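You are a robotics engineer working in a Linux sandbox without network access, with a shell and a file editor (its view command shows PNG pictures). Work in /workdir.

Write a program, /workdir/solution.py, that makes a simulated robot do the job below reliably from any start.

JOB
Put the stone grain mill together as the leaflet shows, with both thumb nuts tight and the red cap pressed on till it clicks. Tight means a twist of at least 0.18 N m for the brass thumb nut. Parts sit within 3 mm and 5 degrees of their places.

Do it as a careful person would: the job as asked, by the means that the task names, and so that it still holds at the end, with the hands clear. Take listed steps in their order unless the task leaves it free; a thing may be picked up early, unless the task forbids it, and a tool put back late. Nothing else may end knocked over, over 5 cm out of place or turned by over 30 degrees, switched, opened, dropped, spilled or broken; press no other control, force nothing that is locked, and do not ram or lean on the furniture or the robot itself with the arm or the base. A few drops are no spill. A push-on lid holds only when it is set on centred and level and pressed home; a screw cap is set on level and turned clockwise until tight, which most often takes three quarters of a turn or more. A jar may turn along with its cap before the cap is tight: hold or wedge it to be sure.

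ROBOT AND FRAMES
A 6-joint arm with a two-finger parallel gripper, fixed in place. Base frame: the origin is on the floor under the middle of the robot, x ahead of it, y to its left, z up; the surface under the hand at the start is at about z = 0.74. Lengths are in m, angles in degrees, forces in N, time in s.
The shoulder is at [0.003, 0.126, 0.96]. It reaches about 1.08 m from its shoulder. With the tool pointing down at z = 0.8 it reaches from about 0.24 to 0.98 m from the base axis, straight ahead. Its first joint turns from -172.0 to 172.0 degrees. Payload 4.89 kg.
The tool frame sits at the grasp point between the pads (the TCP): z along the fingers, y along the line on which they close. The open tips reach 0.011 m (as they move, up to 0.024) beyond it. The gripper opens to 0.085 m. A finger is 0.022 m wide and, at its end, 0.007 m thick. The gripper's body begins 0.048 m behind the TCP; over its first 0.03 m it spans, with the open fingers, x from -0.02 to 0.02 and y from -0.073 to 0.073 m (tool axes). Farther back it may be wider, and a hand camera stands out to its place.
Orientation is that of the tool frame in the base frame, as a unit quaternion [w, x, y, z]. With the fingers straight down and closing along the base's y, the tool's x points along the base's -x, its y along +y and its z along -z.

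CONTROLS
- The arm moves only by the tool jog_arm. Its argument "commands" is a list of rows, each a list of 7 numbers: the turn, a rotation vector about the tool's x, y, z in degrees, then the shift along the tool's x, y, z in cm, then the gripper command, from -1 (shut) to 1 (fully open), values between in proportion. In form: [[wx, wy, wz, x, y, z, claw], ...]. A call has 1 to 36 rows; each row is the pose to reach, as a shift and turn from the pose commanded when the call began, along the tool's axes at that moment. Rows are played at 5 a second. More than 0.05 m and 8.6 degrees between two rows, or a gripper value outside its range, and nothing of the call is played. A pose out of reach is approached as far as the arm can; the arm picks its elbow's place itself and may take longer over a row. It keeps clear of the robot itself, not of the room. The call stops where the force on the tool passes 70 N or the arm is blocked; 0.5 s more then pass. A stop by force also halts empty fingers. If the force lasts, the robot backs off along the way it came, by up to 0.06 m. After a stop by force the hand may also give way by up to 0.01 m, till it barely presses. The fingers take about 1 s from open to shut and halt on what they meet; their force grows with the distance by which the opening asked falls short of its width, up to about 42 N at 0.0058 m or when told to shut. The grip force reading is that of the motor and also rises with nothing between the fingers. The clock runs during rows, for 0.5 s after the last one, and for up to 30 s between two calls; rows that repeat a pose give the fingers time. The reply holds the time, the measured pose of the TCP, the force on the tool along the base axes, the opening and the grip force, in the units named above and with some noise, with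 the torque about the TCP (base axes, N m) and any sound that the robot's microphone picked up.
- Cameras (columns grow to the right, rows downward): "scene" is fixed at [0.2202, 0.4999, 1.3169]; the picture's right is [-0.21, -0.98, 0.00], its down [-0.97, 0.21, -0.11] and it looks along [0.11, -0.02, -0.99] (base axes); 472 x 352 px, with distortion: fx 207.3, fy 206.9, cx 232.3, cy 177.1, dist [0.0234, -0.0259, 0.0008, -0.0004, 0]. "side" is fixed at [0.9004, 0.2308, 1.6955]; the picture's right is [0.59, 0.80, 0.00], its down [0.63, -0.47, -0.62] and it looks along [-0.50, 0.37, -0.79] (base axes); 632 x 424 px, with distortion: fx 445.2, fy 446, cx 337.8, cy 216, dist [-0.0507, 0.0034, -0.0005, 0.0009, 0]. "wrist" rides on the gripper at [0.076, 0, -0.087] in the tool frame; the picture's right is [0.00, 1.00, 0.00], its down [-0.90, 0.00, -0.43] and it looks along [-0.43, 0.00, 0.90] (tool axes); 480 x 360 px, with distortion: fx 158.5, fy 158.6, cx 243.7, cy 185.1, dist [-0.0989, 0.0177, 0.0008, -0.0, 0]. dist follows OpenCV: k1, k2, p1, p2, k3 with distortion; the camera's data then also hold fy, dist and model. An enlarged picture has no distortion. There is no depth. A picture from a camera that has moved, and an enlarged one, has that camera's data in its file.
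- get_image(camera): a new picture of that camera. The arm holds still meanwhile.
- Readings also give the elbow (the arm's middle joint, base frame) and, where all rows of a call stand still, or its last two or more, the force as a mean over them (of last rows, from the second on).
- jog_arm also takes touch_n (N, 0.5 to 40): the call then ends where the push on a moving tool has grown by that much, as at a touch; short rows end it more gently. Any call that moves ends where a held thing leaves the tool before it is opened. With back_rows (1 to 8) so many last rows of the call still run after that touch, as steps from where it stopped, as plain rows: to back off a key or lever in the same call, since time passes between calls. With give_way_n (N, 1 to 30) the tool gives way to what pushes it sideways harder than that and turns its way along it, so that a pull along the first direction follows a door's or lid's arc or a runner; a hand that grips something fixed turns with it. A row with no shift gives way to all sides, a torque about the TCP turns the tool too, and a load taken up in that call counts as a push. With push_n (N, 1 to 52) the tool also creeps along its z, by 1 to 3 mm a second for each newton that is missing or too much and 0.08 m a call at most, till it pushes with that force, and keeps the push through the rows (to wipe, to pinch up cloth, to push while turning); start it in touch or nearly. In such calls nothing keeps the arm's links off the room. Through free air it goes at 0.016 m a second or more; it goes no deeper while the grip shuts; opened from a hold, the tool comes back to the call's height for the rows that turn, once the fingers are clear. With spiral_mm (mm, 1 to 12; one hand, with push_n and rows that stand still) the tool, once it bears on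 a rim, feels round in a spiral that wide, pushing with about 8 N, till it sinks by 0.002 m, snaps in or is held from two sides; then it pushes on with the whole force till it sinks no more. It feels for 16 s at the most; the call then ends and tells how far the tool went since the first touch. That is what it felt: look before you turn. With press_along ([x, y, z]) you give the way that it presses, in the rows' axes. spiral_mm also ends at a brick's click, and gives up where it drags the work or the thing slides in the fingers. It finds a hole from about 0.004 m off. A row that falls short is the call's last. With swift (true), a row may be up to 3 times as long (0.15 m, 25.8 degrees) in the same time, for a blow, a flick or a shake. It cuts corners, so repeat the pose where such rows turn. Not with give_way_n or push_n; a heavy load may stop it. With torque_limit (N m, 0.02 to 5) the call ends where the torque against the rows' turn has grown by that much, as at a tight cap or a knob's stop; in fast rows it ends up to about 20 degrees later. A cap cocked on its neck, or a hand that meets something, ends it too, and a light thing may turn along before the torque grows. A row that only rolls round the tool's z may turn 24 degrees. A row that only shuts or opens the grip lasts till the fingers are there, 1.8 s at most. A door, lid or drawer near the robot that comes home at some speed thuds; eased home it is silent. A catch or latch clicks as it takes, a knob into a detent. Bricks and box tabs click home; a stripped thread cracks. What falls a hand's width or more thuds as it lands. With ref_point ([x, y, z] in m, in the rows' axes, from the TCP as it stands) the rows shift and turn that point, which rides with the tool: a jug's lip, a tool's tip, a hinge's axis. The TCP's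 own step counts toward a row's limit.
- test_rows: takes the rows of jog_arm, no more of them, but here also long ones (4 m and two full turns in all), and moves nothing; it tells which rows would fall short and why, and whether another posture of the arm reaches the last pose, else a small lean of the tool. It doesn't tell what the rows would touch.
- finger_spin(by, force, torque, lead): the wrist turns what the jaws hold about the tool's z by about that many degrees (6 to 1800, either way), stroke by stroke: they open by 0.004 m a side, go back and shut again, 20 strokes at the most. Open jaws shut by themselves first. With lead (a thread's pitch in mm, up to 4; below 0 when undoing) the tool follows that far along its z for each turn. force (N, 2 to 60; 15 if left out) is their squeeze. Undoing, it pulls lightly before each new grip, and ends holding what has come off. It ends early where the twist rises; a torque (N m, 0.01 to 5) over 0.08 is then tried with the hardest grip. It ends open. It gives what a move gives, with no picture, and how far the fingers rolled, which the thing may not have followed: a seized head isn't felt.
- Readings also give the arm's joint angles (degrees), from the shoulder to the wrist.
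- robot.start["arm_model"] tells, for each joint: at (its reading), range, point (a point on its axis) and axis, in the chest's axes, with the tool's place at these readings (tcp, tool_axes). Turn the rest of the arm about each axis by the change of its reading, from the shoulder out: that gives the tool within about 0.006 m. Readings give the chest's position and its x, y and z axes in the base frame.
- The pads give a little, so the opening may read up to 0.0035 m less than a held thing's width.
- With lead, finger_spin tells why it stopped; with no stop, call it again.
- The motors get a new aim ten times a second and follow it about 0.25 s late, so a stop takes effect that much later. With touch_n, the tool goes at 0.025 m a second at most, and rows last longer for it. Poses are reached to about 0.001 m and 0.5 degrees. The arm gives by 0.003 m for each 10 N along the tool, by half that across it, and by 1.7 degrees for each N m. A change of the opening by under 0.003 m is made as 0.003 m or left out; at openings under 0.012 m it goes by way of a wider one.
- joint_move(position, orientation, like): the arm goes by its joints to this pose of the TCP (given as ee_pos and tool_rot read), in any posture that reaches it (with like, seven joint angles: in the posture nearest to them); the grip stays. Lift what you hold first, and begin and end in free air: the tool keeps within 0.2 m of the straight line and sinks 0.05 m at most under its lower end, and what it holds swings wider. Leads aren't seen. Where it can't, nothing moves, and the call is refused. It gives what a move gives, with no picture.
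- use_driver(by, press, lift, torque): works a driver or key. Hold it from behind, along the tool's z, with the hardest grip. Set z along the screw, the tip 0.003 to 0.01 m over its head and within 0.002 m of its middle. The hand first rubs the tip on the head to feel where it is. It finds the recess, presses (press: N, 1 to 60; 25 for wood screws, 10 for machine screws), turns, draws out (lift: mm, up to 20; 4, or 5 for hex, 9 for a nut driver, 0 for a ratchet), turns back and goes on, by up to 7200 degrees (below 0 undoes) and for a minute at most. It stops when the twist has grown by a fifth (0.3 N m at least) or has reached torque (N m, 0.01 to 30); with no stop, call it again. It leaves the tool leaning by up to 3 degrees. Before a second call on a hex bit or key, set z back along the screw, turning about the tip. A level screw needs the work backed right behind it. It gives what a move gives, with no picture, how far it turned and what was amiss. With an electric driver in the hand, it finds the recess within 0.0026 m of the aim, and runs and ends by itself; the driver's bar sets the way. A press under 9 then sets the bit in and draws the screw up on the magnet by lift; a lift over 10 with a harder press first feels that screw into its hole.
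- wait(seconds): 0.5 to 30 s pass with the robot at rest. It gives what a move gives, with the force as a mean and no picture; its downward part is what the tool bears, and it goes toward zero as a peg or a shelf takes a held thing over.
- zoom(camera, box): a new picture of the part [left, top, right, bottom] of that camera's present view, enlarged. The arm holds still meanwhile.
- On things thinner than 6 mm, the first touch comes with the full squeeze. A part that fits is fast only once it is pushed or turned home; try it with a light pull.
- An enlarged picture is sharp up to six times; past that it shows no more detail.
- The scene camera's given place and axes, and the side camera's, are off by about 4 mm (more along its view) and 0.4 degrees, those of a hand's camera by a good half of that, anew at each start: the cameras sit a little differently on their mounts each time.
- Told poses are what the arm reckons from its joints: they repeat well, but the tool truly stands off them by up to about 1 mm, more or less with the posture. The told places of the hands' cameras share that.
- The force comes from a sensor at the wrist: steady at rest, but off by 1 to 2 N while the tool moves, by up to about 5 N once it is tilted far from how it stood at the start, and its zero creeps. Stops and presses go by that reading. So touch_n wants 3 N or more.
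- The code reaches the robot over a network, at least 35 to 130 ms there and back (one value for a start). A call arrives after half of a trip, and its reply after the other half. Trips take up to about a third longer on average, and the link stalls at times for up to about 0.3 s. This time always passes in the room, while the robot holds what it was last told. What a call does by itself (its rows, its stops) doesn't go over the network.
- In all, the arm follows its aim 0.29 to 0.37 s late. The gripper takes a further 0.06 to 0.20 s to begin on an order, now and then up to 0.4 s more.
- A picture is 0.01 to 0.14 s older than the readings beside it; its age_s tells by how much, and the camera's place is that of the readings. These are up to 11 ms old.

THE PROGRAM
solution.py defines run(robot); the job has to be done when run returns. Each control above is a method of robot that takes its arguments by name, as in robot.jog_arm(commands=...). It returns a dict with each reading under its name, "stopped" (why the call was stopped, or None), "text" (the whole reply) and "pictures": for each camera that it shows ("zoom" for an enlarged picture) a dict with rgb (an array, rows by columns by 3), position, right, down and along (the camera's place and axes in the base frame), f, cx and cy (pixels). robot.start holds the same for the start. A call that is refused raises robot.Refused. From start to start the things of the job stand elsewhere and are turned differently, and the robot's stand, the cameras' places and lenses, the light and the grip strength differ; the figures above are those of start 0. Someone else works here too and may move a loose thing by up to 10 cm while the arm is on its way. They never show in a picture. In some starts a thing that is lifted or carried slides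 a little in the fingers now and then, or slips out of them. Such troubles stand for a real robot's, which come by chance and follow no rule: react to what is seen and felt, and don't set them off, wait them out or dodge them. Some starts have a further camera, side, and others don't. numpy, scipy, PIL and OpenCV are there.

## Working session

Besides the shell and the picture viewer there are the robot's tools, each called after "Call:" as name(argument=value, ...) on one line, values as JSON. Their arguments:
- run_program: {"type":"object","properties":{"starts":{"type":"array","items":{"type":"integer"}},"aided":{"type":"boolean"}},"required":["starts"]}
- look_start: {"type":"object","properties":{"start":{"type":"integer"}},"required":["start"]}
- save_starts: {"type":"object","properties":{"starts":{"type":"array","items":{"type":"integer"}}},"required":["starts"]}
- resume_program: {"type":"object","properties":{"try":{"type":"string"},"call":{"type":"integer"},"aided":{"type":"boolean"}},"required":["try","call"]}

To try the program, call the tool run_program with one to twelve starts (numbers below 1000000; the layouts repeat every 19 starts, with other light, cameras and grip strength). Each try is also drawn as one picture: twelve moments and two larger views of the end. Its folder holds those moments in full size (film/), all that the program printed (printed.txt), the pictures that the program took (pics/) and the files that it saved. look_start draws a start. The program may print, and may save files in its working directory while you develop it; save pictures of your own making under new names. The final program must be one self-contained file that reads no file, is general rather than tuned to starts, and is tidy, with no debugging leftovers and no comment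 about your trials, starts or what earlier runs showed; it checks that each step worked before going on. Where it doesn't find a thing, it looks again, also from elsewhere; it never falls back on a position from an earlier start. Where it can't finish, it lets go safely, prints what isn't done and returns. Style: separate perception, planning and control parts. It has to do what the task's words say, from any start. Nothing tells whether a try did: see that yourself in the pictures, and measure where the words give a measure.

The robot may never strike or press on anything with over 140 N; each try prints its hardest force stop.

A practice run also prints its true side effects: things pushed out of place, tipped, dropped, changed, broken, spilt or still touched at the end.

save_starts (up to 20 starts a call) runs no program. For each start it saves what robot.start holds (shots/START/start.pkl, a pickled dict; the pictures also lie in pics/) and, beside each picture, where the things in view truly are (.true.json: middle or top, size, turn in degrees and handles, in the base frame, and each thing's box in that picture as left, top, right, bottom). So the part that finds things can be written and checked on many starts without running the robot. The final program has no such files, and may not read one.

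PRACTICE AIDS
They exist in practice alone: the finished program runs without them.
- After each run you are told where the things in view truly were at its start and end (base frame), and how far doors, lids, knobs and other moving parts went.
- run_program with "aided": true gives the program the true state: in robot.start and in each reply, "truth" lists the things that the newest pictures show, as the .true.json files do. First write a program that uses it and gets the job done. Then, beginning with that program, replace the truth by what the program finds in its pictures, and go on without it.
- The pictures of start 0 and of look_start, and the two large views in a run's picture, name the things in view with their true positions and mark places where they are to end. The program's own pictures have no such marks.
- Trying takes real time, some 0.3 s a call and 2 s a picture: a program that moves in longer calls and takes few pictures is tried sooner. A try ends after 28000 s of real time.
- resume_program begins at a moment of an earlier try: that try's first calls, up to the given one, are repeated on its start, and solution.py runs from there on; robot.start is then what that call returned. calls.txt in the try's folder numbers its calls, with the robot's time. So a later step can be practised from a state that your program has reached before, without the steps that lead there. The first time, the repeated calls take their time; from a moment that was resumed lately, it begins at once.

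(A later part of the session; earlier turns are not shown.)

Call:
run_program(starts=[142,143,145,150,153,154,155,156,157,158,159,160], aided=true)

```text
start 142: the program ran to its end; ended at 1775 s after 776 calls; force stops 0; side effects: none; picture: runs/038_start142/film.png
truly, at the start (base frame, m): beech mill stand middle [0.355, 0.72, 0.851], turned -94.0 degrees; bronze bush middle [0.368, 0.587, 0.765], turned -102.0 degrees; flat-sided bed stone middle [0.025, 0.655, 0.762], turned 0.0 degrees; steel spindle middle [0.042, 0.77, 0.84], turned 0.0 degrees; white spacer ring middle [0.024, 0.552, 0.756], turned 80.0 degrees; round runner stone middle [0.14, 0.655, 0.768], turned 0.0 degrees; beech casing middle [0.57, 0.745, 0.781], turned 0.0 degrees; copper hopper middle [0.759, 0.748, 0.778], turned -115.0 degrees; dark bridge bar middle [0.58, 0.503, 0.758], turned 179.0 degrees; black crank middle [0.144, 0.77, 0.789], turned 0.0 degrees; flour catcher middle [0.235, 0.507, 0.77], turned -121.0 degrees; black sleeve middle [0.475, 0.773, 0.777], turned -44.0 degrees; black sleeve middle [0.424, 0.59, 0.777], turned -68.0 degrees; brass thumb nut middle [0.727, 0.585, 0.759], turned -151.0 degrees; brass thumb nut middle [0.409, 0.505, 0.759], turned -168.0 degrees; red spindle cap middle [0.611, 0.623, 0.759], turned -174.0 degrees
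truly, at the end (base frame, m): beech mill stand middle [0.381, 0.678, 0.851], turned -108.0 degrees; bronze bush middle [0.381, 0.679, 0.813], turned -94.0 degrees; flat-sided bed stone middle [0.381, 0.679, 0.824], turned -108.0 degrees; steel spindle middle [0.381, 0.679, 0.89], turned -18.0 degrees; white spacer ring middle [0.381, 0.679, 0.83], turned -3.0 degrees; round runner stone middle [0.381, 0.679, 0.851], turned -107.0 degrees; beech casing middle [0.382, 0.679, 0.843], turned 3.0 degrees; copper hopper middle [0.383, 0.679, 0.892], turned -110.0 degrees; dark bridge bar middle [0.381, 0.679, 0.93], turned -108.0 degrees; black crank middle [0.366, 0.635, 0.969], turned -108.0 degrees; flour catcher middle [0.349, 0.688, 0.778], turned -108.0 degrees; black sleeve middle [0.402, 0.743, 0.899], turned -61.0 degrees; black sleeve middle [0.36, 0.613, 0.899], turned -64.0 degrees; brass thumb nut middle [0.402, 0.743, 0.943], turned 175.0 degrees; brass thumb nut middle [0.36, 0.614, 0.943], turned 169.0 degrees; red spindle cap middle [0.381, 0.678, 0.973], turned -172.0 degrees
!!! SETBACK the fingers missed the bridge bar #538
END real 1444 s, cpu 118, sim 1775 s, calls 776

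start 143: the program ran to its end; ended at 1915 s after 822 calls; force stops 0; side effects: none; picture: runs/038_start143/film.png
truly, at the start (base frame, m): beech mill stand middle [0.503, 0.733, 0.851], turned 11.0 degrees; bronze bush middle [0.337, 0.721, 0.765], turned 174.0 degrees; flat-sided bed stone middle [0.125, 0.655, 0.762], turned 0.0 degrees; steel spindle middle [0.142, 0.77, 0.84], turned 0.0 degrees; white spacer ring middle [0.098, 0.533, 0.756], turned 57.0 degrees; round runner stone middle [0.24, 0.655, 0.768], turned 0.0 degrees; beech casing middle [0.688, 0.748, 0.781], turned 12.0 degrees; copper hopper middle [0.854, 0.695, 0.778], turned -95.0 degrees; dark bridge bar middle [0.705, 0.659, 0.758], turned -178.0 degrees; black crank middle [0.244, 0.77, 0.789], turned 0.0 degrees; flour catcher middle [0.367, 0.501, 0.77], turned 23.0 degrees; black sleeve middle [0.847, 0.489, 0.777], turned -15.0 degrees; black sleeve middle [0.412, 0.609, 0.777], turned 138.0 degrees; brass thumb nut middle [0.586, 0.487, 0.759], turned -78.0 degrees; brass thumb nut middle [0.671, 0.508, 0.759], turned -6.0 degrees; red spindle cap middle [0.523, 0.516, 0.759], turned 84.0 degrees
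truly, at the end (base frame, m): beech mill stand middle [0.478, 0.706, 0.851], turned 3.0 degrees; bronze bush middle [0.478, 0.706, 0.813], turned -138.0 degrees; flat-sided bed stone middle [0.478, 0.706, 0.824], turned 3.0 degrees; steel spindle middle [0.479, 0.706, 0.89], turned 1.0 degrees; white spacer ring middle [0.478, 0.706, 0.83], turned 10.0 degrees; round runner stone middle [0.479, 0.706, 0.851], turned 2.0 degrees; beech casing middle [0.477, 0.705, 0.843], turned 24.0 degrees; copper hopper middle [0.478, 0.706, 0.892], turned -43.0 degrees; dark bridge bar middle [0.479, 0.707, 0.93], turned -177.0 degrees; black crank middle [0.526, 0.707, 0.969], turned 1.0 degrees; flour catcher middle [0.48, 0.672, 0.778], turned 3.0 degrees; black sleeve middle [0.41, 0.703, 0.899], turned -176.0 degrees; black sleeve middle [0.546, 0.709, 0.899], turned 178.0 degrees; brass thumb nut middle [0.546, 0.71, 0.943], turned -101.0 degrees; brass thumb nut middle [0.41, 0.703, 0.943], turned -34.0 degrees; red spindle cap middle [0.48, 0.707, 0.973], turned 83.0 degrees
!!! SETBACK the flour catcher isn't where it was #113
!!! SETBACK the flour catcher doesn't go in #154
!!! SETBACK the part has slipped out of the fingers #361
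END real 1614 s, cpu 125, sim 1915 s, calls 822

start 145: the program ran to its end; ended at 1628 s after 698 calls; force stops 0; side effects: none; picture: runs/038_start145/film.png
truly, at the start (base frame, m): beech mill stand middle [0.267, 0.788, 0.851], turned -4.0 degrees; bronze bush middle [0.378, 0.648, 0.765], turned 164.0 degrees; flat-sided bed stone middle [-0.025, 0.655, 0.762], turned 0.0 degrees; steel spindle middle [-0.008, 0.77, 0.84], turned 0.0 degrees; white spacer ring middle [-0.009, 0.536, 0.756], turned -106.0 degrees; round runner stone middle [0.09, 0.655, 0.768], turned 0.0 degrees; beech casing middle [0.532, 0.726, 0.781], turned 111.0 degrees; copper hopper middle [0.692, 0.715, 0.778], turned 148.0 degrees; dark bridge bar middle [0.509, 0.56, 0.758], turned -65.0 degrees; black crank middle [0.169, 0.62, 0.764], turned -94.0 degrees; flour catcher middle [0.266, 0.559, 0.77], turned -176.0 degrees; black sleeve middle [0.38, 0.496, 0.777], turned 137.0 degrees; black sleeve middle [0.349, 0.596, 0.777], turned 77.0 degrees; brass thumb nut middle [0.636, 0.524, 0.759], turned 49.0 degrees; brass thumb nut middle [0.686, 0.557, 0.759], turned -1.0 degrees; red spindle cap middle [0.317, 0.653, 0.759], turned 145.0 degrees
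truly, at the end (base frame, m): beech mill stand middle [0.268, 0.794, 0.851], turned -4.0 degrees; bronze bush middle [0.268, 0.794, 0.813], turned 146.0 degrees; flat-sided bed stone middle [0.268, 0.794, 0.824], turned -3.0 degrees; steel spindle middle [0.268, 0.794, 0.89], turned -4.0 degrees; white spacer ring middle [0.268, 0.794, 0.83], turned -57.0 degrees; round runner stone middle [0.268, 0.794, 0.851], turned 175.0 degrees; beech casing middle [0.268, 0.793, 0.843], turned 114.0 degrees; copper hopper middle [0.268, 0.794, 0.892], turned 152.0 degrees; dark bridge bar middle [0.268, 0.794, 0.93], turned -4.0 degrees; black crank middle [0.314, 0.791, 0.969], turned -4.0 degrees; flour catcher middle [0.265, 0.759, 0.778], turned -4.0 degrees; black sleeve middle [0.2, 0.798, 0.899], turned 133.0 degrees; black sleeve middle [0.335, 0.789, 0.899], turned 84.0 degrees; brass thumb nut middle [0.335, 0.79, 0.943], turned 25.0 degrees; brass thumb nut middle [0.2, 0.799, 0.943], turned -35.0 degrees; red spindle cap middle [0.268, 0.794, 0.973], turned 147.0 degrees
!!! SETBACK the flour catcher doesn't go in #64
END real 1378 s, cpu 101, sim 1628 s, calls 698

start 150: the program ran to its end; ended at 1926 s after 801 calls; force stops 0; side effects: none; picture: runs/038_start150/film.png
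truly, at the start (base frame, m): beech mill stand middle [0.26, 0.634, 0.851], turned -179.0 degrees; bronze bush middle [0.341, 0.469, 0.765], turned 19.0 degrees; flat-sided bed stone middle [-0.025, 0.605, 0.762], turned 0.0 degrees; steel spindle middle [-0.008, 0.72, 0.84], turned 0.0 degrees; white spacer ring middle [0.022, 0.482, 0.756], turned -78.0 degrees; round runner stone middle [0.09, 0.605, 0.768], turned 0.0 degrees; beech casing middle [0.52, 0.695, 0.781], turned 0.0 degrees; copper hopper middle [0.685, 0.729, 0.778], turned 5.0 degrees; dark bridge bar middle [0.59, 0.585, 0.758], turned 0.0 degrees; black crank middle [0.094, 0.72, 0.789], turned 0.0 degrees; flour catcher middle [0.185, 0.495, 0.77], turned 0.0 degrees; black sleeve middle [0.462, 0.546, 0.777], turned -71.0 degrees; black sleeve middle [0.245, 0.483, 0.777], turned -122.0 degrees; brass thumb nut middle [0.494, 0.502, 0.759], turned 115.0 degrees; brass thumb nut middle [0.635, 0.456, 0.759], turned 57.0 degrees; red spindle cap middle [0.375, 0.692, 0.759], turned 87.0 degrees
truly, at the end (base frame, m): beech mill stand middle [0.26, 0.627, 0.851], turned -179.0 degrees; bronze bush middle [0.261, 0.627, 0.813], turned 18.0 degrees; flat-sided bed stone middle [0.26, 0.627, 0.824], turned 1.0 degrees; steel spindle middle [0.26, 0.627, 0.89], turned 1.0 degrees; white spacer ring middle [0.26, 0.627, 0.83], turned 131.0 degrees; round runner stone middle [0.261, 0.627, 0.851], turned 2.0 degrees; beech casing middle [0.261, 0.626, 0.843], turned -18.0 degrees; copper hopper middle [0.26, 0.625, 0.892], turned 16.0 degrees; dark bridge bar middle [0.26, 0.627, 0.93], turned 1.0 degrees; black crank middle [0.214, 0.626, 0.969], turned -179.0 degrees; flour catcher middle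 [0.26, 0.661, 0.778], turned -179.0 degrees; black sleeve middle [0.328, 0.628, 0.899], turned -66.0 degrees; black sleeve middle [0.193, 0.627, 0.899], turned -126.0 degrees; brass thumb nut middle [0.192, 0.626, 0.943], turned 95.0 degrees; brass thumb nut middle [0.328, 0.628, 0.943], turned 33.0 degrees; red spindle cap middle [0.259, 0.627, 0.973], turned 90.0 degrees
!!! SETBACK the flour catcher doesn't go in #93
!!! SETBACK the part has slipped out of the fingers #364
!!! SETBACK the part has slipped out of the fingers #522
!!! SETBACK the part has slipped out of the fingers #637
END real 1692 s, cpu 163, sim 1926 s, calls 801

start 153: the program ran to its end; ended at 1594 s after 732 calls; force stops 0; side effects: none; picture: runs/038_start153/film.png
truly, at the start (base frame, m): beech mill stand middle [0.472, 0.671, 0.851], turned -88.0 degrees; bronze bush middle [0.311, 0.726, 0.765], turned -136.0 degrees; flat-sided bed stone middle [0.075, 0.605, 0.762], turned 0.0 degrees; steel spindle middle [0.092, 0.72, 0.84], turned 0.0 degrees; white spacer ring middle [0.136, 0.503, 0.756], turned 111.0 degrees; round runner stone middle [0.19, 0.605, 0.768], turned 0.0 degrees; beech casing middle [0.62, 0.695, 0.781], turned 0.0 degrees; copper hopper middle [0.756, 0.677, 0.778], turned 71.0 degrees; dark bridge bar middle [0.69, 0.585, 0.758], turned 0.0 degrees; black crank middle [0.194, 0.72, 0.789], turned 0.0 degrees; flour catcher middle [0.288, 0.516, 0.77], turned 0.0 degrees; black sleeve middle [0.745, 0.488, 0.777], turned -156.0 degrees; black sleeve middle [0.597, 0.486, 0.777], turned 104.0 degrees; brass thumb nut middle [0.4, 0.465, 0.759], turned 158.0 degrees; brass thumb nut middle [0.777, 0.532, 0.759], turned -49.0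 degrees; red spindle cap middle [0.292, 0.639, 0.759], turned -11.0 degrees
truly, at the end (base frame, m): beech mill stand middle [0.473, 0.671, 0.851], turned -88.0 degrees; bronze bush middle [0.472, 0.671, 0.813], turned -12.0 degrees; flat-sided bed stone middle [0.472, 0.671, 0.824], turned -88.0 degrees; steel spindle middle [0.473, 0.671, 0.89], turned 1.0 degrees; white spacer ring middle [0.472, 0.671, 0.83], turned 124.0 degrees; round runner stone middle [0.472, 0.671, 0.851], turned 91.0 degrees; beech casing middle [0.473, 0.671, 0.843], turned 32.0 degrees; copper hopper middle [0.474, 0.672, 0.892], turned 64.0 degrees; dark bridge bar middle [0.473, 0.671, 0.93], turned 92.0 degrees; black crank middle [0.474, 0.624, 0.969], turned -89.0 degrees; flour catcher middle [0.438, 0.671, 0.778], turned -88.0 degrees; black sleeve middle [0.475, 0.604, 0.899], turned -153.0 degrees; black sleeve middle [0.47, 0.739, 0.899], turned 103.0 degrees; brass thumb nut middle [0.475, 0.603, 0.943], turned 129.0 degrees; brass thumb nut middle [0.47, 0.739, 0.943], turned -76.0 degrees; red spindle cap middle [0.473, 0.67, 0.973], turned -29.0 degrees
!!! SETBACK things aren't where they were #129
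END real 1433 s, cpu 103, sim 1594 s, calls 732

start 154: the program ran to its end; ended at 1588 s after 665 calls; force stops 0; side effects: none; picture: runs/038_start154/film.png
truly, at the start (base frame, m): beech mill stand middle [0.33, 0.57, 0.851], turned 0.0 degrees; bronze bush middle [0.212, 0.545, 0.765], turned -46.0 degrees; flat-sided bed stone middle [0.007, 0.371, 0.762], turned 74.0 degrees; steel spindle middle [-0.008, 0.62, 0.84], turned 0.0 degrees; white spacer ring middle [0.078, 0.37, 0.756], turned -27.0 degrees; round runner stone middle [0.09, 0.505, 0.768], turned 0.0 degrees; beech casing middle [0.532, 0.622, 0.781], turned 107.0 degrees; copper hopper middle [0.711, 0.57, 0.778], turned 43.0 degrees; dark bridge bar middle [0.679, 0.451, 0.758], turned -170.0 degrees; black crank middle [0.12, 0.618, 0.787], turned -74.0 degrees; flour catcher middle [0.32, 0.413, 0.77], turned -58.0 degrees; black sleeve middle [0.21, 0.608, 0.777], turned 65.0 degrees; black sleeve middle [0.417, 0.346, 0.777], turned 15.0 degrees; brass thumb nut middle [0.538, 0.461, 0.759], turned -115.0 degrees; brass thumb nut middle [0.543, 0.36, 0.759], turned 133.0 degrees; red spindle cap middle [0.212, 0.371, 0.759], turned 131.0 degrees
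truly, at the end (base frame, m): beech mill stand middle [0.33, 0.57, 0.851], turned 0.0 degrees; bronze bush middle [0.33, 0.57, 0.813], turned -63.0 degrees; flat-sided bed stone middle [0.329, 0.57, 0.824], turned 0.0 degrees; steel spindle middle [0.33, 0.569, 0.89], turned -1.0 degrees; white spacer ring middle [0.329, 0.57, 0.83], turned 168.0 degrees; round runner stone middle [0.33, 0.569, 0.851], turned -1.0 degrees; beech casing middle [0.33, 0.57, 0.843], turned 109.0 degrees; copper hopper middle [0.33, 0.571, 0.892], turned 45.0 degrees; dark bridge bar middle [0.33, 0.57, 0.93], turned -180.0 degrees; black crank middle [0.376, 0.568, 0.969], turned -1.0 degrees; flour catcher middle [0.33, 0.536, 0.778], turned 0.0 degrees; black sleeve middle [0.262, 0.569, 0.899], turned 71.0 degrees; black sleeve middle [0.398, 0.57, 0.899], turned 13.0 degrees; brass thumb nut middle [0.262, 0.57, 0.943], turned -142.0 degrees; brass thumb nut middle [0.398, 0.57, 0.943], turned 112.0 degrees; red spindle cap middle [0.33, 0.569, 0.973], turned 126.0 degrees
END real 1404 s, cpu 110, sim 1588 s, calls 665

start 155: the program ran to its end; ended at 1550 s after 657 calls; force stops 0; side effects: none; picture: runs/038_start155/film.png
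truly, at the start (base frame, m): beech mill stand middle [0.311, 0.711, 0.851], turned -10.0 degrees; bronze bush middle [0.445, 0.63, 0.765], turned -144.0 degrees; flat-sided bed stone middle [-0.025, 0.655, 0.762], turned 0.0 degrees; steel spindle middle [-0.008, 0.77, 0.84], turned 0.0 degrees; white spacer ring middle [-0.029, 0.551, 0.756], turned -55.0 degrees; round runner stone middle [0.09, 0.655, 0.768], turned 0.0 degrees; beech casing middle [0.495, 0.768, 0.781], turned -9.0 degrees; copper hopper middle [0.665, 0.745, 0.778], turned 0.0 degrees; dark bridge bar middle [0.59, 0.635, 0.758], turned 0.0 degrees; black crank middle [0.094, 0.77, 0.789], turned 0.0 degrees; flour catcher middle [0.308, 0.522, 0.77], turned -21.0 degrees; black sleeve middle [0.399, 0.58, 0.777], turned -177.0 degrees; black sleeve middle [0.485, 0.675, 0.777], turned -89.0 degrees; brass thumb nut middle [0.611, 0.581, 0.759], turned 21.0 degrees; brass thumb nut middle [0.514, 0.589, 0.759], turned -146.0 degrees; red spindle cap middle [0.421, 0.498, 0.759], turned -34.0 degrees
truly, at the end (base frame, m): beech mill stand middle [0.311, 0.711, 0.851], turned -10.0 degrees; bronze bush middle [0.311, 0.71, 0.813], turned -146.0 degrees; flat-sided bed stone middle [0.311, 0.71, 0.824], turned -9.0 degrees; steel spindle middle [0.311, 0.711, 0.89], turned -11.0 degrees; white spacer ring middle [0.311, 0.71, 0.83], turned -106.0 degrees; round runner stone middle [0.311, 0.711, 0.851], turned 169.0 degrees; beech casing middle [0.312, 0.711, 0.843], turned -15.0 degrees; copper hopper middle [0.313, 0.711, 0.892], turned 4.0 degrees; dark bridge bar middle [0.311, 0.711, 0.93], turned -10.0 degrees; black crank middle [0.357, 0.703, 0.969], turned -11.0 degrees; flour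 catcher middle [0.304, 0.676, 0.778], turned -10.0 degrees; black sleeve middle [0.244, 0.723, 0.899], turned -174.0 degrees; black sleeve middle [0.378, 0.698, 0.899], turned -104.0 degrees; brass thumb nut middle [0.378, 0.699, 0.943], turned -5.0 degrees; brass thumb nut middle [0.244, 0.723, 0.943], turned -175.0 degrees; red spindle cap middle [0.312, 0.711, 0.973], turned -34.0 degrees
END real 1305 s, cpu 103, sim 1550 s, calls 657

start 156: the program ran to its end; ended at 1540 s after 656 calls; force stops 0; side effects: none; picture: runs/038_start156/film.png
truly, at the start (base frame, m): beech mill stand middle [0.482, 0.404, 0.851], turned -97.0 degrees; bronze bush middle [0.345, 0.61, 0.765], turned 86.0 degrees; flat-sided bed stone middle [0.125, 0.505, 0.762], turned 0.0 degrees; steel spindle middle [0.142, 0.62, 0.84], turned 0.0 degrees; white spacer ring middle [0.096, 0.386, 0.756], turned 110.0 degrees; round runner stone middle [0.24, 0.505, 0.768], turned 0.0 degrees; beech casing middle [0.683, 0.616, 0.781], turned -122.0 degrees; copper hopper middle [0.85, 0.622, 0.778], turned -92.0 degrees; dark bridge bar middle [0.74, 0.485, 0.758], turned 0.0 degrees; black crank middle [0.471, 0.564, 0.764], turned 45.0 degrees; flour catcher middle [0.302, 0.352, 0.77], turned 79.0 degrees; black sleeve middle [0.622, 0.499, 0.777], turned -71.0 degrees; black sleeve middle [0.584, 0.523, 0.777], turned -8.0 degrees; brass thumb nut middle [0.829, 0.357, 0.759], turned -81.0 degrees; brass thumb nut middle [0.607, 0.434, 0.759], turned -90.0 degrees; red spindle cap middle [0.759, 0.337, 0.759], turned 27.0 degrees
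truly, at the end (base frame, m): beech mill stand middle [0.482, 0.404, 0.851], turned -98.0 degrees; bronze bush middle [0.482, 0.404, 0.813], turned -137.0 degrees; flat-sided bed stone middle [0.482, 0.404, 0.824], turned -97.0 degrees; steel spindle middle [0.482, 0.403, 0.89], turned -7.0 degrees; white spacer ring middle [0.482, 0.403, 0.83], turned 150.0 degrees; round runner stone middle [0.481, 0.403, 0.851], turned -96.0 degrees; beech casing middle [0.483, 0.403, 0.843], turned -116.0 degrees; copper hopper middle [0.483, 0.403, 0.892], turned -86.0 degrees; dark bridge bar middle [0.482, 0.403, 0.93], turned 82.0 degrees; black crank middle [0.476, 0.357, 0.969], turned -97.0 degrees; flour catcher middle [0.448, 0.408, 0.778], turned -97.0 degrees; black sleeve middle [0.492, 0.471, 0.899], turned -76.0 degrees; black sleeve middle [0.473, 0.337, 0.899], turned -27.0 degrees; brass thumb nut middle [0.473, 0.336, 0.943], turned -106.0 degrees; brass thumb nut middle [0.491, 0.471, 0.943], turned -120.0 degrees; red spindle cap middle [0.482, 0.403, 0.973], turned 30.0 degrees
!!! SETBACK things aren't where they were #104
END real 1374 s, cpu 110, sim 1540 s, calls 656

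start 157: the program ran to its end; ended at 1697 s after 711 calls; force stops 0; side effects: none; picture: runs/038_start157/film.png
truly, at the start (base frame, m): beech mill stand middle [0.43, 0.57, 0.851], turned 0.0 degrees; bronze bush middle [0.547, 0.481, 0.765], turned -27.0 degrees; flat-sided bed stone middle [0.075, 0.505, 0.762], turned 0.0 degrees; steel spindle middle [0.092, 0.62, 0.84], turned 0.0 degrees; white spacer ring middle [0.135, 0.394, 0.756], turned 157.0 degrees; round runner stone middle [0.19, 0.505, 0.768], turned 0.0 degrees; beech casing middle [0.61, 0.585, 0.781], turned -125.0 degrees; copper hopper middle [0.791, 0.606, 0.778], turned 165.0 degrees; dark bridge bar middle [0.69, 0.485, 0.758], turned 0.0 degrees; black crank middle [0.269, 0.432, 0.764], turned -97.0 degrees; flour catcher middle [0.394, 0.406, 0.77], turned 132.0 degrees; black sleeve middle [0.79, 0.439, 0.777], turned -13.0 degrees; black sleeve middle [0.808, 0.384, 0.777], turned 95.0 degrees; brass thumb nut middle [0.744, 0.439, 0.759], turned 13.0 degrees; brass thumb nut middle [0.656, 0.442, 0.759], turned 98.0 degrees; red spindle cap middle [0.642, 0.341, 0.759], turned -167.0 degrees
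truly, at the end (base frame, m): beech mill stand middle [0.43, 0.57, 0.851], turned 0.0 degrees; bronze bush middle [0.43, 0.569, 0.813], turned -30.0 degrees; flat-sided bed stone middle [0.43, 0.57, 0.824], turned 0.0 degrees; steel spindle middle [0.43, 0.57, 0.89], turned 2.0 degrees; white spacer ring middle [0.43, 0.57, 0.83], turned -17.0 degrees; round runner stone middle [0.429, 0.57, 0.851], turned 1.0 degrees; beech casing middle [0.429, 0.569, 0.843], turned -124.0 degrees; copper hopper middle [0.429, 0.569, 0.892], turned 170.0 degrees; dark bridge bar middle [0.43, 0.569, 0.93], turned 0.0 degrees; black crank middle [0.475, 0.572, 0.97], turned 2.0 degrees; flour catcher middle [0.43, 0.537, 0.778], turned 0.0 degrees; black sleeve middle [0.361, 0.57, 0.899], turned -10.0 degrees; black sleeve middle [0.498, 0.57, 0.899], turned 94.0 degrees; brass thumb nut middle [0.498, 0.57, 0.943], turned -15.0 degrees; brass thumb nut middle [0.362, 0.57, 0.943], turned 67.0 degrees; red spindle cap middle [0.43, 0.57, 0.973], turned -171.0 degrees
!!! SETBACK the runner stone isn't where it was #253
END real 1403 s, cpu 115, sim 1697 s, calls 711

start 158: the program ran to its end; ended at 1558 s after 669 calls; force stops 0; side effects: none; picture: runs/038_start158/film.png
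truly, at the start (base frame, m): beech mill stand middle [0.553, 0.512, 0.851], turned 65.0 degrees; bronze bush middle [0.467, 0.285, 0.765], turned 15.0 degrees; flat-sided bed stone middle [0.175, 0.455, 0.762], turned 0.0 degrees; steel spindle middle [0.192, 0.57, 0.84], turned 0.0 degrees; white spacer ring middle [0.159, 0.334, 0.756], turned 46.0 degrees; round runner stone middle [0.29, 0.455, 0.768], turned 0.0 degrees; beech casing middle [0.72, 0.545, 0.781], turned 0.0 degrees; copper hopper middle [0.905, 0.539, 0.778], turned -22.0 degrees; dark bridge bar middle [0.911, 0.431, 0.758], turned -177.0 degrees; black crank middle [0.329, 0.573, 0.787], turned 95.0 degrees; flour catcher middle [0.581, 0.324, 0.77], turned 41.0 degrees; black sleeve middle [0.833, 0.334, 0.777], turned 51.0 degrees; black sleeve middle [0.882, 0.29, 0.777], turned -54.0 degrees; brass thumb nut middle [0.79, 0.318, 0.759], turned 79.0 degrees; brass thumb nut middle [0.802, 0.56, 0.759], turned -85.0 degrees; red spindle cap middle [0.386, 0.434, 0.759], turned 36.0 degrees
truly, at the end (base frame, m): beech mill stand middle [0.553, 0.512, 0.851], turned 65.0 degrees; bronze bush middle [0.552, 0.512, 0.813], turned 13.0 degrees; flat-sided bed stone middle [0.553, 0.512, 0.824], turned -115.0 degrees; steel spindle middle [0.553, 0.512, 0.89], turned -25.0 degrees; white spacer ring middle [0.552, 0.512, 0.83], turned 70.0 degrees; round runner stone middle [0.553, 0.512, 0.851], turned -115.0 degrees; beech casing middle [0.554, 0.512, 0.843], turned -8.0 degrees; copper hopper middle [0.554, 0.511, 0.892], turned -27.0 degrees; dark bridge bar middle [0.553, 0.512, 0.93], turned -115.0 degrees; black crank middle [0.573, 0.554, 0.969], turned 65.0 degrees; flour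 catcher middle [0.584, 0.498, 0.778], turned 65.0 degrees; black sleeve middle [0.581, 0.573, 0.899], turned 56.0 degrees; black sleeve middle [0.524, 0.45, 0.899], turned -48.0 degrees; brass thumb nut middle [0.581, 0.574, 0.943], turned 56.0 degrees; brass thumb nut middle [0.524, 0.45, 0.943], turned -117.0 degrees; red spindle cap middle [0.554, 0.513, 0.973], turned 39.0 degrees
END real 1388 s, cpu 103, sim 1558 s, calls 669

start 159: the program ran to its end; ended at 1632 s after 674 calls; force stops 0; side effects: none; picture: runs/038_start159/film.png
truly, at the start (base frame, m): beech mill stand middle [0.282, 0.584, 0.851], turned -172.0 degrees; bronze bush middle [0.266, 0.353, 0.765], turned 30.0 degrees; flat-sided bed stone middle [0.058, 0.327, 0.762], turned -163.0 degrees; steel spindle middle [-0.008, 0.57, 0.84], turned 0.0 degrees; white spacer ring middle [-0.025, 0.351, 0.756], turned 173.0 degrees; round runner stone middle [0.09, 0.455, 0.768], turned 0.0 degrees; beech casing middle [0.488, 0.55, 0.781], turned -179.0 degrees; copper hopper middle [0.614, 0.57, 0.778], turned -178.0 degrees; dark bridge bar middle [0.642, 0.368, 0.758], turned 80.0 degrees; black crank middle [0.094, 0.57, 0.789], turned 0.0 degrees; flour catcher middle [0.185, 0.345, 0.77], turned 0.0 degrees; black sleeve middle [0.573, 0.304, 0.777], turned 178.0 degrees; black sleeve middle [0.312, 0.401, 0.777], turned -127.0 degrees; brass thumb nut middle [0.361, 0.317, 0.759], turned -92.0 degrees; brass thumb nut middle [0.712, 0.427, 0.759], turned -35.0 degrees; red spindle cap middle [0.456, 0.464, 0.759], turned 82.0 degrees
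truly, at the end (base frame, m): beech mill stand middle [0.282, 0.584, 0.851], turned -172.0 degrees; bronze bush middle [0.282, 0.584, 0.813], turned 31.0 degrees; flat-sided bed stone middle [0.282, 0.584, 0.824], turned -172.0 degrees; steel spindle middle [0.283, 0.584, 0.89], turned 9.0 degrees; round runner stone middle [0.282, 0.584, 0.851], turned 9.0 degrees; beech casing middle [0.281, 0.584, 0.843], turned -179.0 degrees; copper hopper middle [0.281, 0.584, 0.892], turned -180.0 degrees; dark bridge bar middle [0.283, 0.584, 0.93], turned 9.0 degrees; black crank middle [0.237, 0.577, 0.969], turned -171.0 degrees; flour catcher middle [0.277, 0.617, 0.778], turned -172.0 degrees; black sleeve middle [0.35, 0.594, 0.899], turned 173.0 degrees; black sleeve middle [0.214, 0.574, 0.899], turned -132.0 degrees; brass thumb nut middle [0.215, 0.574, 0.943], turned -116.0 degrees; brass thumb nut middle [0.349, 0.594, 0.943], turned -61.0 degrees; red spindle cap middle [0.282, 0.584, 0.973], turned 83.0 degrees; grain mill board middle [0.33, 0.45, 0.746], turned 0.0 degrees
!!! SETBACK the fingers missed the bronze bush #97
END real 1404 s, cpu 109, sim 1632 s, calls 674

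start 160: the program ran to its end; ended at 1738 s after 733 calls; force stops 0; side effects: none; picture: runs/038_start160/film.png
truly, at the start (base frame, m): beech mill stand middle [0.361, 0.621, 0.851], turned 86.0 degrees; bronze bush middle [0.393, 0.42, 0.765], turned 4.0 degrees; flat-sided bed stone middle [-0.025, 0.555, 0.762], turned 0.0 degrees; steel spindle middle [-0.008, 0.67, 0.84], turned 0.0 degrees; white spacer ring middle [0.003, 0.45, 0.756], turned -13.0 degrees; round runner stone middle [0.09, 0.555, 0.768], turned 0.0 degrees; beech casing middle [0.52, 0.645, 0.781], turned 0.0 degrees; copper hopper middle [0.692, 0.662, 0.778], turned 142.0 degrees; dark bridge bar middle [0.59, 0.535, 0.758], turned 0.0 degrees; black crank middle [0.186, 0.634, 0.764], turned 102.0 degrees; flour catcher middle [0.276, 0.397, 0.77], turned -72.0 degrees; black sleeve middle [0.614, 0.386, 0.777], turned -161.0 degrees; black sleeve middle [0.706, 0.507, 0.777], turned -134.0 degrees; brass thumb nut middle [0.289, 0.494, 0.759], turned -156.0 degrees; brass thumb nut middle [0.487, 0.452, 0.759], turned -60.0 degrees; red spindle cap middle [0.43, 0.475, 0.759], turned -67.0 degrees
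truly, at the end (base frame, m): beech mill stand middle [0.361, 0.621, 0.851], turned 86.0 degrees; bronze bush middle [0.361, 0.621, 0.813], turned -5.0 degrees; flat-sided bed stone middle [0.36, 0.621, 0.824], turned 86.0 degrees; steel spindle middle [0.361, 0.621, 0.89], turned -2.0 degrees; white spacer ring middle [0.361, 0.621, 0.83], turned 8.0 degrees; round runner stone middle [0.361, 0.621, 0.851], turned -92.0 degrees; beech casing middle [0.362, 0.621, 0.843], turned 1.0 degrees; copper hopper middle [0.363, 0.622, 0.892], turned 143.0 degrees; dark bridge bar middle [0.362, 0.621, 0.93], turned -94.0 degrees; black crank middle [0.363, 0.668, 0.969], turned 88.0 degrees; flour catcher middle [0.395, 0.619, 0.778], turned 86.0 degrees; black sleeve middle [0.366, 0.689, 0.899], turned -162.0 degrees; black sleeve middle [0.356, 0.554, 0.899], turned -140.0 degrees; brass thumb nut middle [0.356, 0.553, 0.943], turned 173.0 degrees; brass thumb nut middle [0.365, 0.689, 0.943], turned -83.0 degrees; red spindle cap middle [0.362, 0.622, 0.973], turned -67.0 degrees
!!! SETBACK the white ring isn't seen in its place #253
!!! SETBACK things aren't where they were #282
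END real 1466 s, cpu 138, sim 1738 s, calls 733
```

```bash
cd /workdir; grep -n "SETBACK" -B14 -A12 runs/038_start160/log.txt | cut -c1-190 | head -80; grep -n "SETBACK" -B6 -A8 runs/038_start142/log.txt runs/038_start159/log.txt -h | cut -c1-220
```

```text
113-place ['white ring'] #231 t=485
114-    review stand e0.61 p0.59 s0.28
115-    see white ring #234 e0.64 p0.44 s0.88 d[-0.12 -0.04 -0.78  0.05  0.25 -0.05]
116-    see white ring #234 e0.64 p0.44 s0.88 d[ 0.03 -0.06 -0.02  0.07  0.14 -0.02]
117-    in hand  d [-0.04 -0.07  0.02 -0.09  0.    0.02] true-believed [ 0.14 -0.09  0.57] tilt 0/0.1
118-  trim err [ 0.3   0.22 -0.08] [-0.04  0.05  0.16]
119-  LOWER white ring gap -2.6 in stand [-0.17 -0.84 80.92] yaw 89.2 tilt 0.2 F [ 0.85 -0.82  2.01]
120-inspect ['white ring'] #240 t=516
121-    see stand #245 e0.71 p0.69 s0.52 d[ 0.16 -0.61 -0.53  0.    0.09  0.15]
122-    see white ring #245 e0.80 p0.57 s0.78 d[-0.61 -0.16 -1.61 -0.38  2.18 -0.34]
123-    improved white ring e0.86 p0.60 s0.67 d[-0.01 -0.19 -1.31  0.43 -1.11  0.  ]
124-    see stand #253 e0.70 p0.72 s0.89 d[ 0.45 -0.09 -0.29 -0.03  0.15 -0.09]
125-    see white ring #253 e0.79 p0.53 s0.81 d[-0.29 -0.23 -1.03 -0.24  0.56  0.73]
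126-    improved white ring e0.81 p0.62 s0.65 d[-0.75  0.81 -4.69 -0.2  -2.03  0.05]
127:!!! SETBACK the white ring isn't seen in its place #253
128-do ['white ring'] #254 t=545
129-find_missing ['white ring'] #254
130-   white ring found [360.97 620.97  76.49] yaw 175.6 tilt 0.1 cpu 18 [([0.361, 0.621, 0.83], 0)]
131-inspect ['white ring'] #261 t=559
132-    see stand #266 e0.70 p0.78 s0.94 d[ 0.28  0.43 -0.22  0.01  0.11 -0.09]
133-    see white ring #266 e0.82 p0.45 s0.75 d[-0.46  0.4   0.26  0.97  0.24  0.12]
134-  INSPECT white ring [-0.37 -0.5  -1.45 -0.17  0.96 -0.42]
135-  TRUE white spacer ring [-0.  0. 78.] foot 74 yaw -78.0 tilt 0 | stand [0.361, 0.621, 0.851] 86.0
136-do ['runner stone'] #266 t=581
137-    see stand #272 e0.69 p0.76 s0.94 d[-0.05  0.18 -0.01  0.05  0.07 -0.02]
138-    see spindle #272 e0.62 p0.80 s0.77 d[ 0.18  0.14  0.18 -0.01  0.05  0.63]
139-pick ['runner stone'] #272 t=590
140-    see runner stone #277 e0.69 p0.52 s0.90 d[ 0.19  0.53  0.51 -0.34  0.23  0.21]
141-    see runner stone #277 e0.59 p0.51 s0.89 d[ 0.02 -0.05  0.08 -0.1   0.07  1.37]
142-    see runner stone #277 e0.54 p0.51 s0.88 d[ 0.01  0.    0.07 -0.12  0.11  1.27]
143-    see runner stone #277 e0.54 p0.52 s0.88 d[-0.03 -0.02  0.07  0.    0.14 -0.41]
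144-    see runner stone #277 e0.54 p0.50 s0.87 d[ 0.04 -0.04  0.03 -0.07  0.15  2.2 ]
145-    see runner stone #277 e0.61 p0.52 s0.87 d[-0.02 -0.02  0.07 -0.02  0.11 -1.83]
146-    see runner stone #277 e0.63 p0.52 s0.87 d[-0.03 -0.02  0.09 -0.04  0.05 -0.99]
147-    see runner stone #277 e0.59 p0.51 s0.87 d[-0.01 -0.01  0.05  0.11  0.12 -2.06]
148-    see runner stone #277 e0.55 p0.52 s0.87 d[-0.04 -0.    0.08  0.12  0.13  0.47]
149-    see runner stone #277 e0.53 p0.52 s0.88 d[-0.03  0.02  0.04  0.1   0.01  0.32]
150-    see runner stone #277 e0.55 p0.51 s0.88 d[ 0.    0.    0.01  0.17 -0.06 -2.27]
151-    see runner stone #277 e0.59 p0.50 s0.89 d[-0.03  0.02  0.11  0.18  0.   -2.44]
152-    review casing e0.14 p0.27 s0.76
153-  review missing ['casing']
154:!!! SETBACK things aren't where they were #282
155-do ['runner stone'] #283 t=609
156-find_missing ['casing'] #283
157-   casing found [104.83 436.96  29.51] yaw 6.6 tilt 0.4 cpu 1 [([0.105, 0.437, 0.781], 0)]
158-    see stand #296 e0.69 p0.74 s0.94 d[ 0.15  0.05 -0.14  0.07  0.09  0.  ]
159-    see spindle #296 e0.61 p0.81 s0.77 d[-0.05  0.02 -0.25 -0.04  0.02  1.57]
160-pick ['runner stone'] #296 t=632
161-    see runner stone #301 e0.69 p0.53 s0.91 d[-0.07 -0.23  0.1  -0.    0.   -0.02]
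162-    see runner stone #301 e0.58 p0.54 s0.90 d[ 0.03  0.02 -0.12 -0.1   0.05  1.24]
163-    see runner stone #301 e0.53 p0.53 s0.89 d[ 0.03  0.02 -0.02 -0.14  0.01  1.24]
164-    see runner stone #301 e0.54 p0.54 s0.89 d[-0.01  0.03 -0.18 -0.    0.02 -0.54]
165-    see runner stone #301 e0.54 p0.53 s0.88 d[ 0.08 -0.01 -0.21 -0.12 -0.04  2.38]
166-    see runner stone #301 e0.61 p0.54 s0.88 d[ 0.01 -0.01 -0.12 -0.15 -0.05 -1.63]
272-  INSPECT sleeve [-0.43  0.15 -0.19 -0.05  0.04  0.09]
273-  TRUE black sleeve [-68.3  -0.1 147. ] foot 122 yaw 47.0 tilt 0 | stand [0.381, 0.678, 0.851] -108.0
274-do ['bridge bar'] #518 t=1046
275-    see stand #524 e0.70 p0.61 s0.48 d[ 0.02 -0.23 -0.3  -0.    0.02 -0.04]
276-pick ['bridge bar'] #524 t=1053
277-    see bridge bar #529 e0.77 p0.63 s0.83 d[-0.29  0.39  1.09 -0.4   0.12 -0.06]
278:!!! SETBACK the fingers missed the bridge bar #538
279-do ['bridge bar'] #539 t=1080
280-find_missing ['bridge bar'] #539
281-   bridge bar found [584.65 558.49   5.9 ] yaw 173.4 tilt 0.1 cpu 1 [([0.585, 0.559, 0.758], 0)]
282-    see stand #552 e0.70 p0.62 s0.48 d[ 0.06  0.15 -0.02  0.01  0.    0.02]
283-pick ['bridge bar'] #552 t=1104
284-    see bridge bar #557 e0.75 p0.67 s0.83 d[ 0.1  -0.21  0.62 -0.15 -0.26  0.01]
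285-    see bridge bar #564 e0.72 p0.40 s0.60 d[ 0.   -0.13  0.06  0.18  0.06 -0.03]
286-    in hand  d [-0.03 -0.15 -0.03 -0.04  0.07  0.02] true-believed [-0.36  0.44  0.47] tilt 0/0.3
--
26-  INSPECT flour catcher [ 0.34  1.08  0.   -0.05  0.01 -0.22]
27-  TRUE flour catcher [  0.4 -33.4  26. ] foot 8 yaw 0.0 tilt 0 | stand [0.282, 0.584, 0.851] -172.0
28-do ['bronze bush'] #78 t=206
29-    see stand #85 e0.78 p0.83 s0.81 d[-0.17  0.    0.58 -0.02 -0.04 -0.12]
30-pick ['bronze bush'] #85 t=219
31-    see bronze bush #90 e0.72 p0.56 s0.87 d[ 0.09  0.14  0.69  0.07 -0.14 -6.24]
32:!!! SETBACK the fingers missed the bronze bush #97
33-do ['bronze bush'] #98 t=247
34-find_missing ['bronze bush'] #98
35-   bronze bush found [246.25 433.07  12.71] yaw 0.4 tilt 0.1 cpu 1 [([0.246, 0.433, 0.765], 0)]
36-    see stand #115 e0.73 p0.82 s0.71 d[-0.31  0.17  0.54 -0.06 -0.02  0.01]
37-pick ['bronze bush'] #115 t=292
38-    see bronze bush #120 e0.73 p0.65 s0.87 d[ 0.07  0.53 -0.14 -0.19 -0.09  5.76]
39-    review stand e0.60 p0.70 s0.17
40-    see bronze bush #127 e0.73 p0.57 s0.85 d[ 0.05 -0.03  0.09  0.34  0.01  0.01]
```

```bash
cd /workdir; grep -h "finger \[" runs/038_start143/log.txt | cut -c1-110; for s in 143 145 150; do grep -B9 -A4 "catcher doesn't go in" runs/038_start$s/log.txt | cut -c1-170; echo; done
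```

```text
    #622 finger [1800, 25, 1.25, 0.28] None at F=[ 0.35 -0.03  0.12] T=[-0.01  0.05  0.04] w=41.6 
    #633 finger [1800, 25, 1.25, 0.28] None at F=[ 0.16 -0.07  0.78] T=[-0.02  0.01  0.04] w=41.6 
    #646 finger [1800, 25, 1.25, 0.28] None at F=[-0.37 -0.17  0.42] T=[ 0.   -0.03  0.02] w=41.6 
    #659 finger [1800, 25, 1.25, 0.25] the twist at the wrist rose to the torque asked for at F=[0.15 0.44 0.1
    #706 finger [1800, 25, 1.25, 0.28] None at F=[0.14 0.21 0.67] T=[-0.04 -0.02  0.05] w=42.0 
    #719 finger [1800, 25, 1.25, 0.28] None at F=[-0.02  0.06  0.64] T=[-0.06  0.03  0.04] w=41.6 
    #732 finger [1800, 25, 1.25, 0.28] None at F=[-0.15 -0.16  0.35] T=[-0.03 -0.04  0.03] w=42.4 
    #742 finger [1800, 25, 1.25, 0.25] the twist at the wrist rose to the torque asked for at F=[ 0.09 -0.46  
    review stand e0.71 p0.80 s0.08
    see flour catcher #144 e0.46 p0.40 s0.77 d[ 1.04  2.21  0.8   1.8  -0.6  -1.3 ]
    see flour catcher #144 e0.44 p0.46 s0.77 d[ 0.78  0.42 -0.35 -1.   -0.53 -1.27]
    improved flour catcher e0.57 p0.52 s0.76 d[-1.56 -0.77 -4.38 -6.41  0.98  1.76]
    in hand SLID d [-1.44  0.25  1.56 -0.68  4.39 -0.16] true-believed [ 2.41 -0.88 -1.41] tilt 4/4.3
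  trim err [ 0.15 -0.13  0.06] [-0.4   0.25 -0.2 ]
    #152 jog_ar [4] touch at[  -0.03 -106.55    8.77] F=[ 0.1 -1.9 -0.7] T=[0.24 0.01 0.01] w=68.0 
    #153 jog_ar [4] touch at[   0.1  -106.06    9.16] F=[ 0.4 -1.4 -1. ] T=[0.19 0.04 0.01] w=68.0 
    #154 jog_ar [4] touch at[   0.42 -105.78    8.76] F=[-0.1 -1.8 -1.1] T=[ 0.21 -0.03 -0.01] w=68.0 
!!! SETBACK the flour catcher doesn't go in #154
do ['flour catcher'] #156 t=338
    see stand #162 e0.26 p0.50 s0.65 d[-0.25 -0.4   0.48  0.01  0.01  0.37]
    see stand #162 e0.72 p0.70 s0.61 d[-0.56  5.15  0.03  0.01 -0.02 -0.52]
    see stand #162 e0.72 p0.66 s0.61 d[-0.13  0.14  0.03  0.03 -0.04 -0.1 ]

place ['flour catcher'] #50 t=128
    review stand e0.77 p0.91 s0.16
    see flour catcher #54 e0.57 p0.55 s0.76 d[ 0.01  1.44 -0.71  0.37  0.12  0.47]
    see flour catcher #54 e0.61 p0.56 s0.76 d[-0.24 -0.13 -0.24 -1.34  0.49  0.76]
    in hand  d [-0.7  -0.15  0.11  0.43 -0.91  0.47] true-believed [0.27 0.04 0.38] tilt 1/1.2
  trim err [ 0.84 -0.14  0.77] [-0.06 -0.14 -0.09]
    #62 jog_ar [4] touch at[  -0.39 -105.97    8.8 ] F=[ 1.1 -0.6  0. ] T=[0.08 0.18 0.02] w=68.0 
    #63 jog_ar [4] touch at[  -0.48 -105.32    8.45] F=[ 0.1 -1.2 -0.1] T=[ 0.04  0.11 -0.01] w=68.0 
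    #64 jog_ar [4] touch at[  -0.29 -105.2     8.35] F=[-0.1 -1.3  0. ] T=[ 0.04  0.06 -0.03] w=68.0 
!!! SETBACK the flour catcher doesn't go in #64
do ['flour catcher'] #66 t=164
    see stand #72 e0.27 p0.57 s0.67 d[ 0.06 -0.27  0.05  0.01 -0.03 -0.85]
    see stand #72 e0.74 p0.75 s0.63 d[-0.29  6.33  0.26  0.   -0.01  0.6 ]
    see stand #72 e0.75 p0.75 s0.63 d[-0.29 -0.34  0.36  0.01 -0.01  0.06]

    review stand e0.58 p0.60 s0.08
    see flour catcher #83 e0.47 p0.43 s0.77 d[-0.15 -1.66 -1.67 -1.84 -0.11 -0.22]
    see flour catcher #83 e0.51 p0.45 s0.76 d[ 0.06  0.22 -0.57 -1.39  0.07 -0.17]
    improved flour catcher e0.49 p0.45 s0.77 d[ 0.91  3.77 -1.32  1.02 -0.72 -0.57]
    in hand  d [-0.58 -0.09 -0.02 -0.48  0.74 -0.57] true-believed [ 1.35 -1.    0.76] tilt 3/1.1
  trim err [0.01 0.36 0.58] [-0.02 -0.14  0.12]
    #91 jog_ar [4] touch at[   0.14 -107.19    9.75] F=[-0.3  0.8 -1.1] T=[-0.09 -0.02 -0.01] w=68.1 
    #92 jog_ar [4] touch at[  -0.48 -105.2     9.25] F=[ 0.4  0.5 -1.3] T=[-0.06  0.07 -0.01] w=68.1 
    #93 jog_ar [4] touch at[  -0.28 -104.24    8.9 ] F=[ 0.4  0.5 -1.1] T=[-0.03  0.07  0.  ] w=68.1 
!!! SETBACK the flour catcher doesn't go in #93
do ['flour catcher'] #95 t=224
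    see stand #101 e0.25 p0.61 s0.52 d[-0.74  0.41  0.13 -0.02 -0.01  0.37]
    see stand #101 e0.65 p0.67 s0.48 d[-0.27  7.14  0.26 -0.01  0.   -0.17]
    see stand #101 e0.67 p0.76 s0.48 d[ 0.01 -0.13  0.32 -0.01 -0.   -0.07]
```

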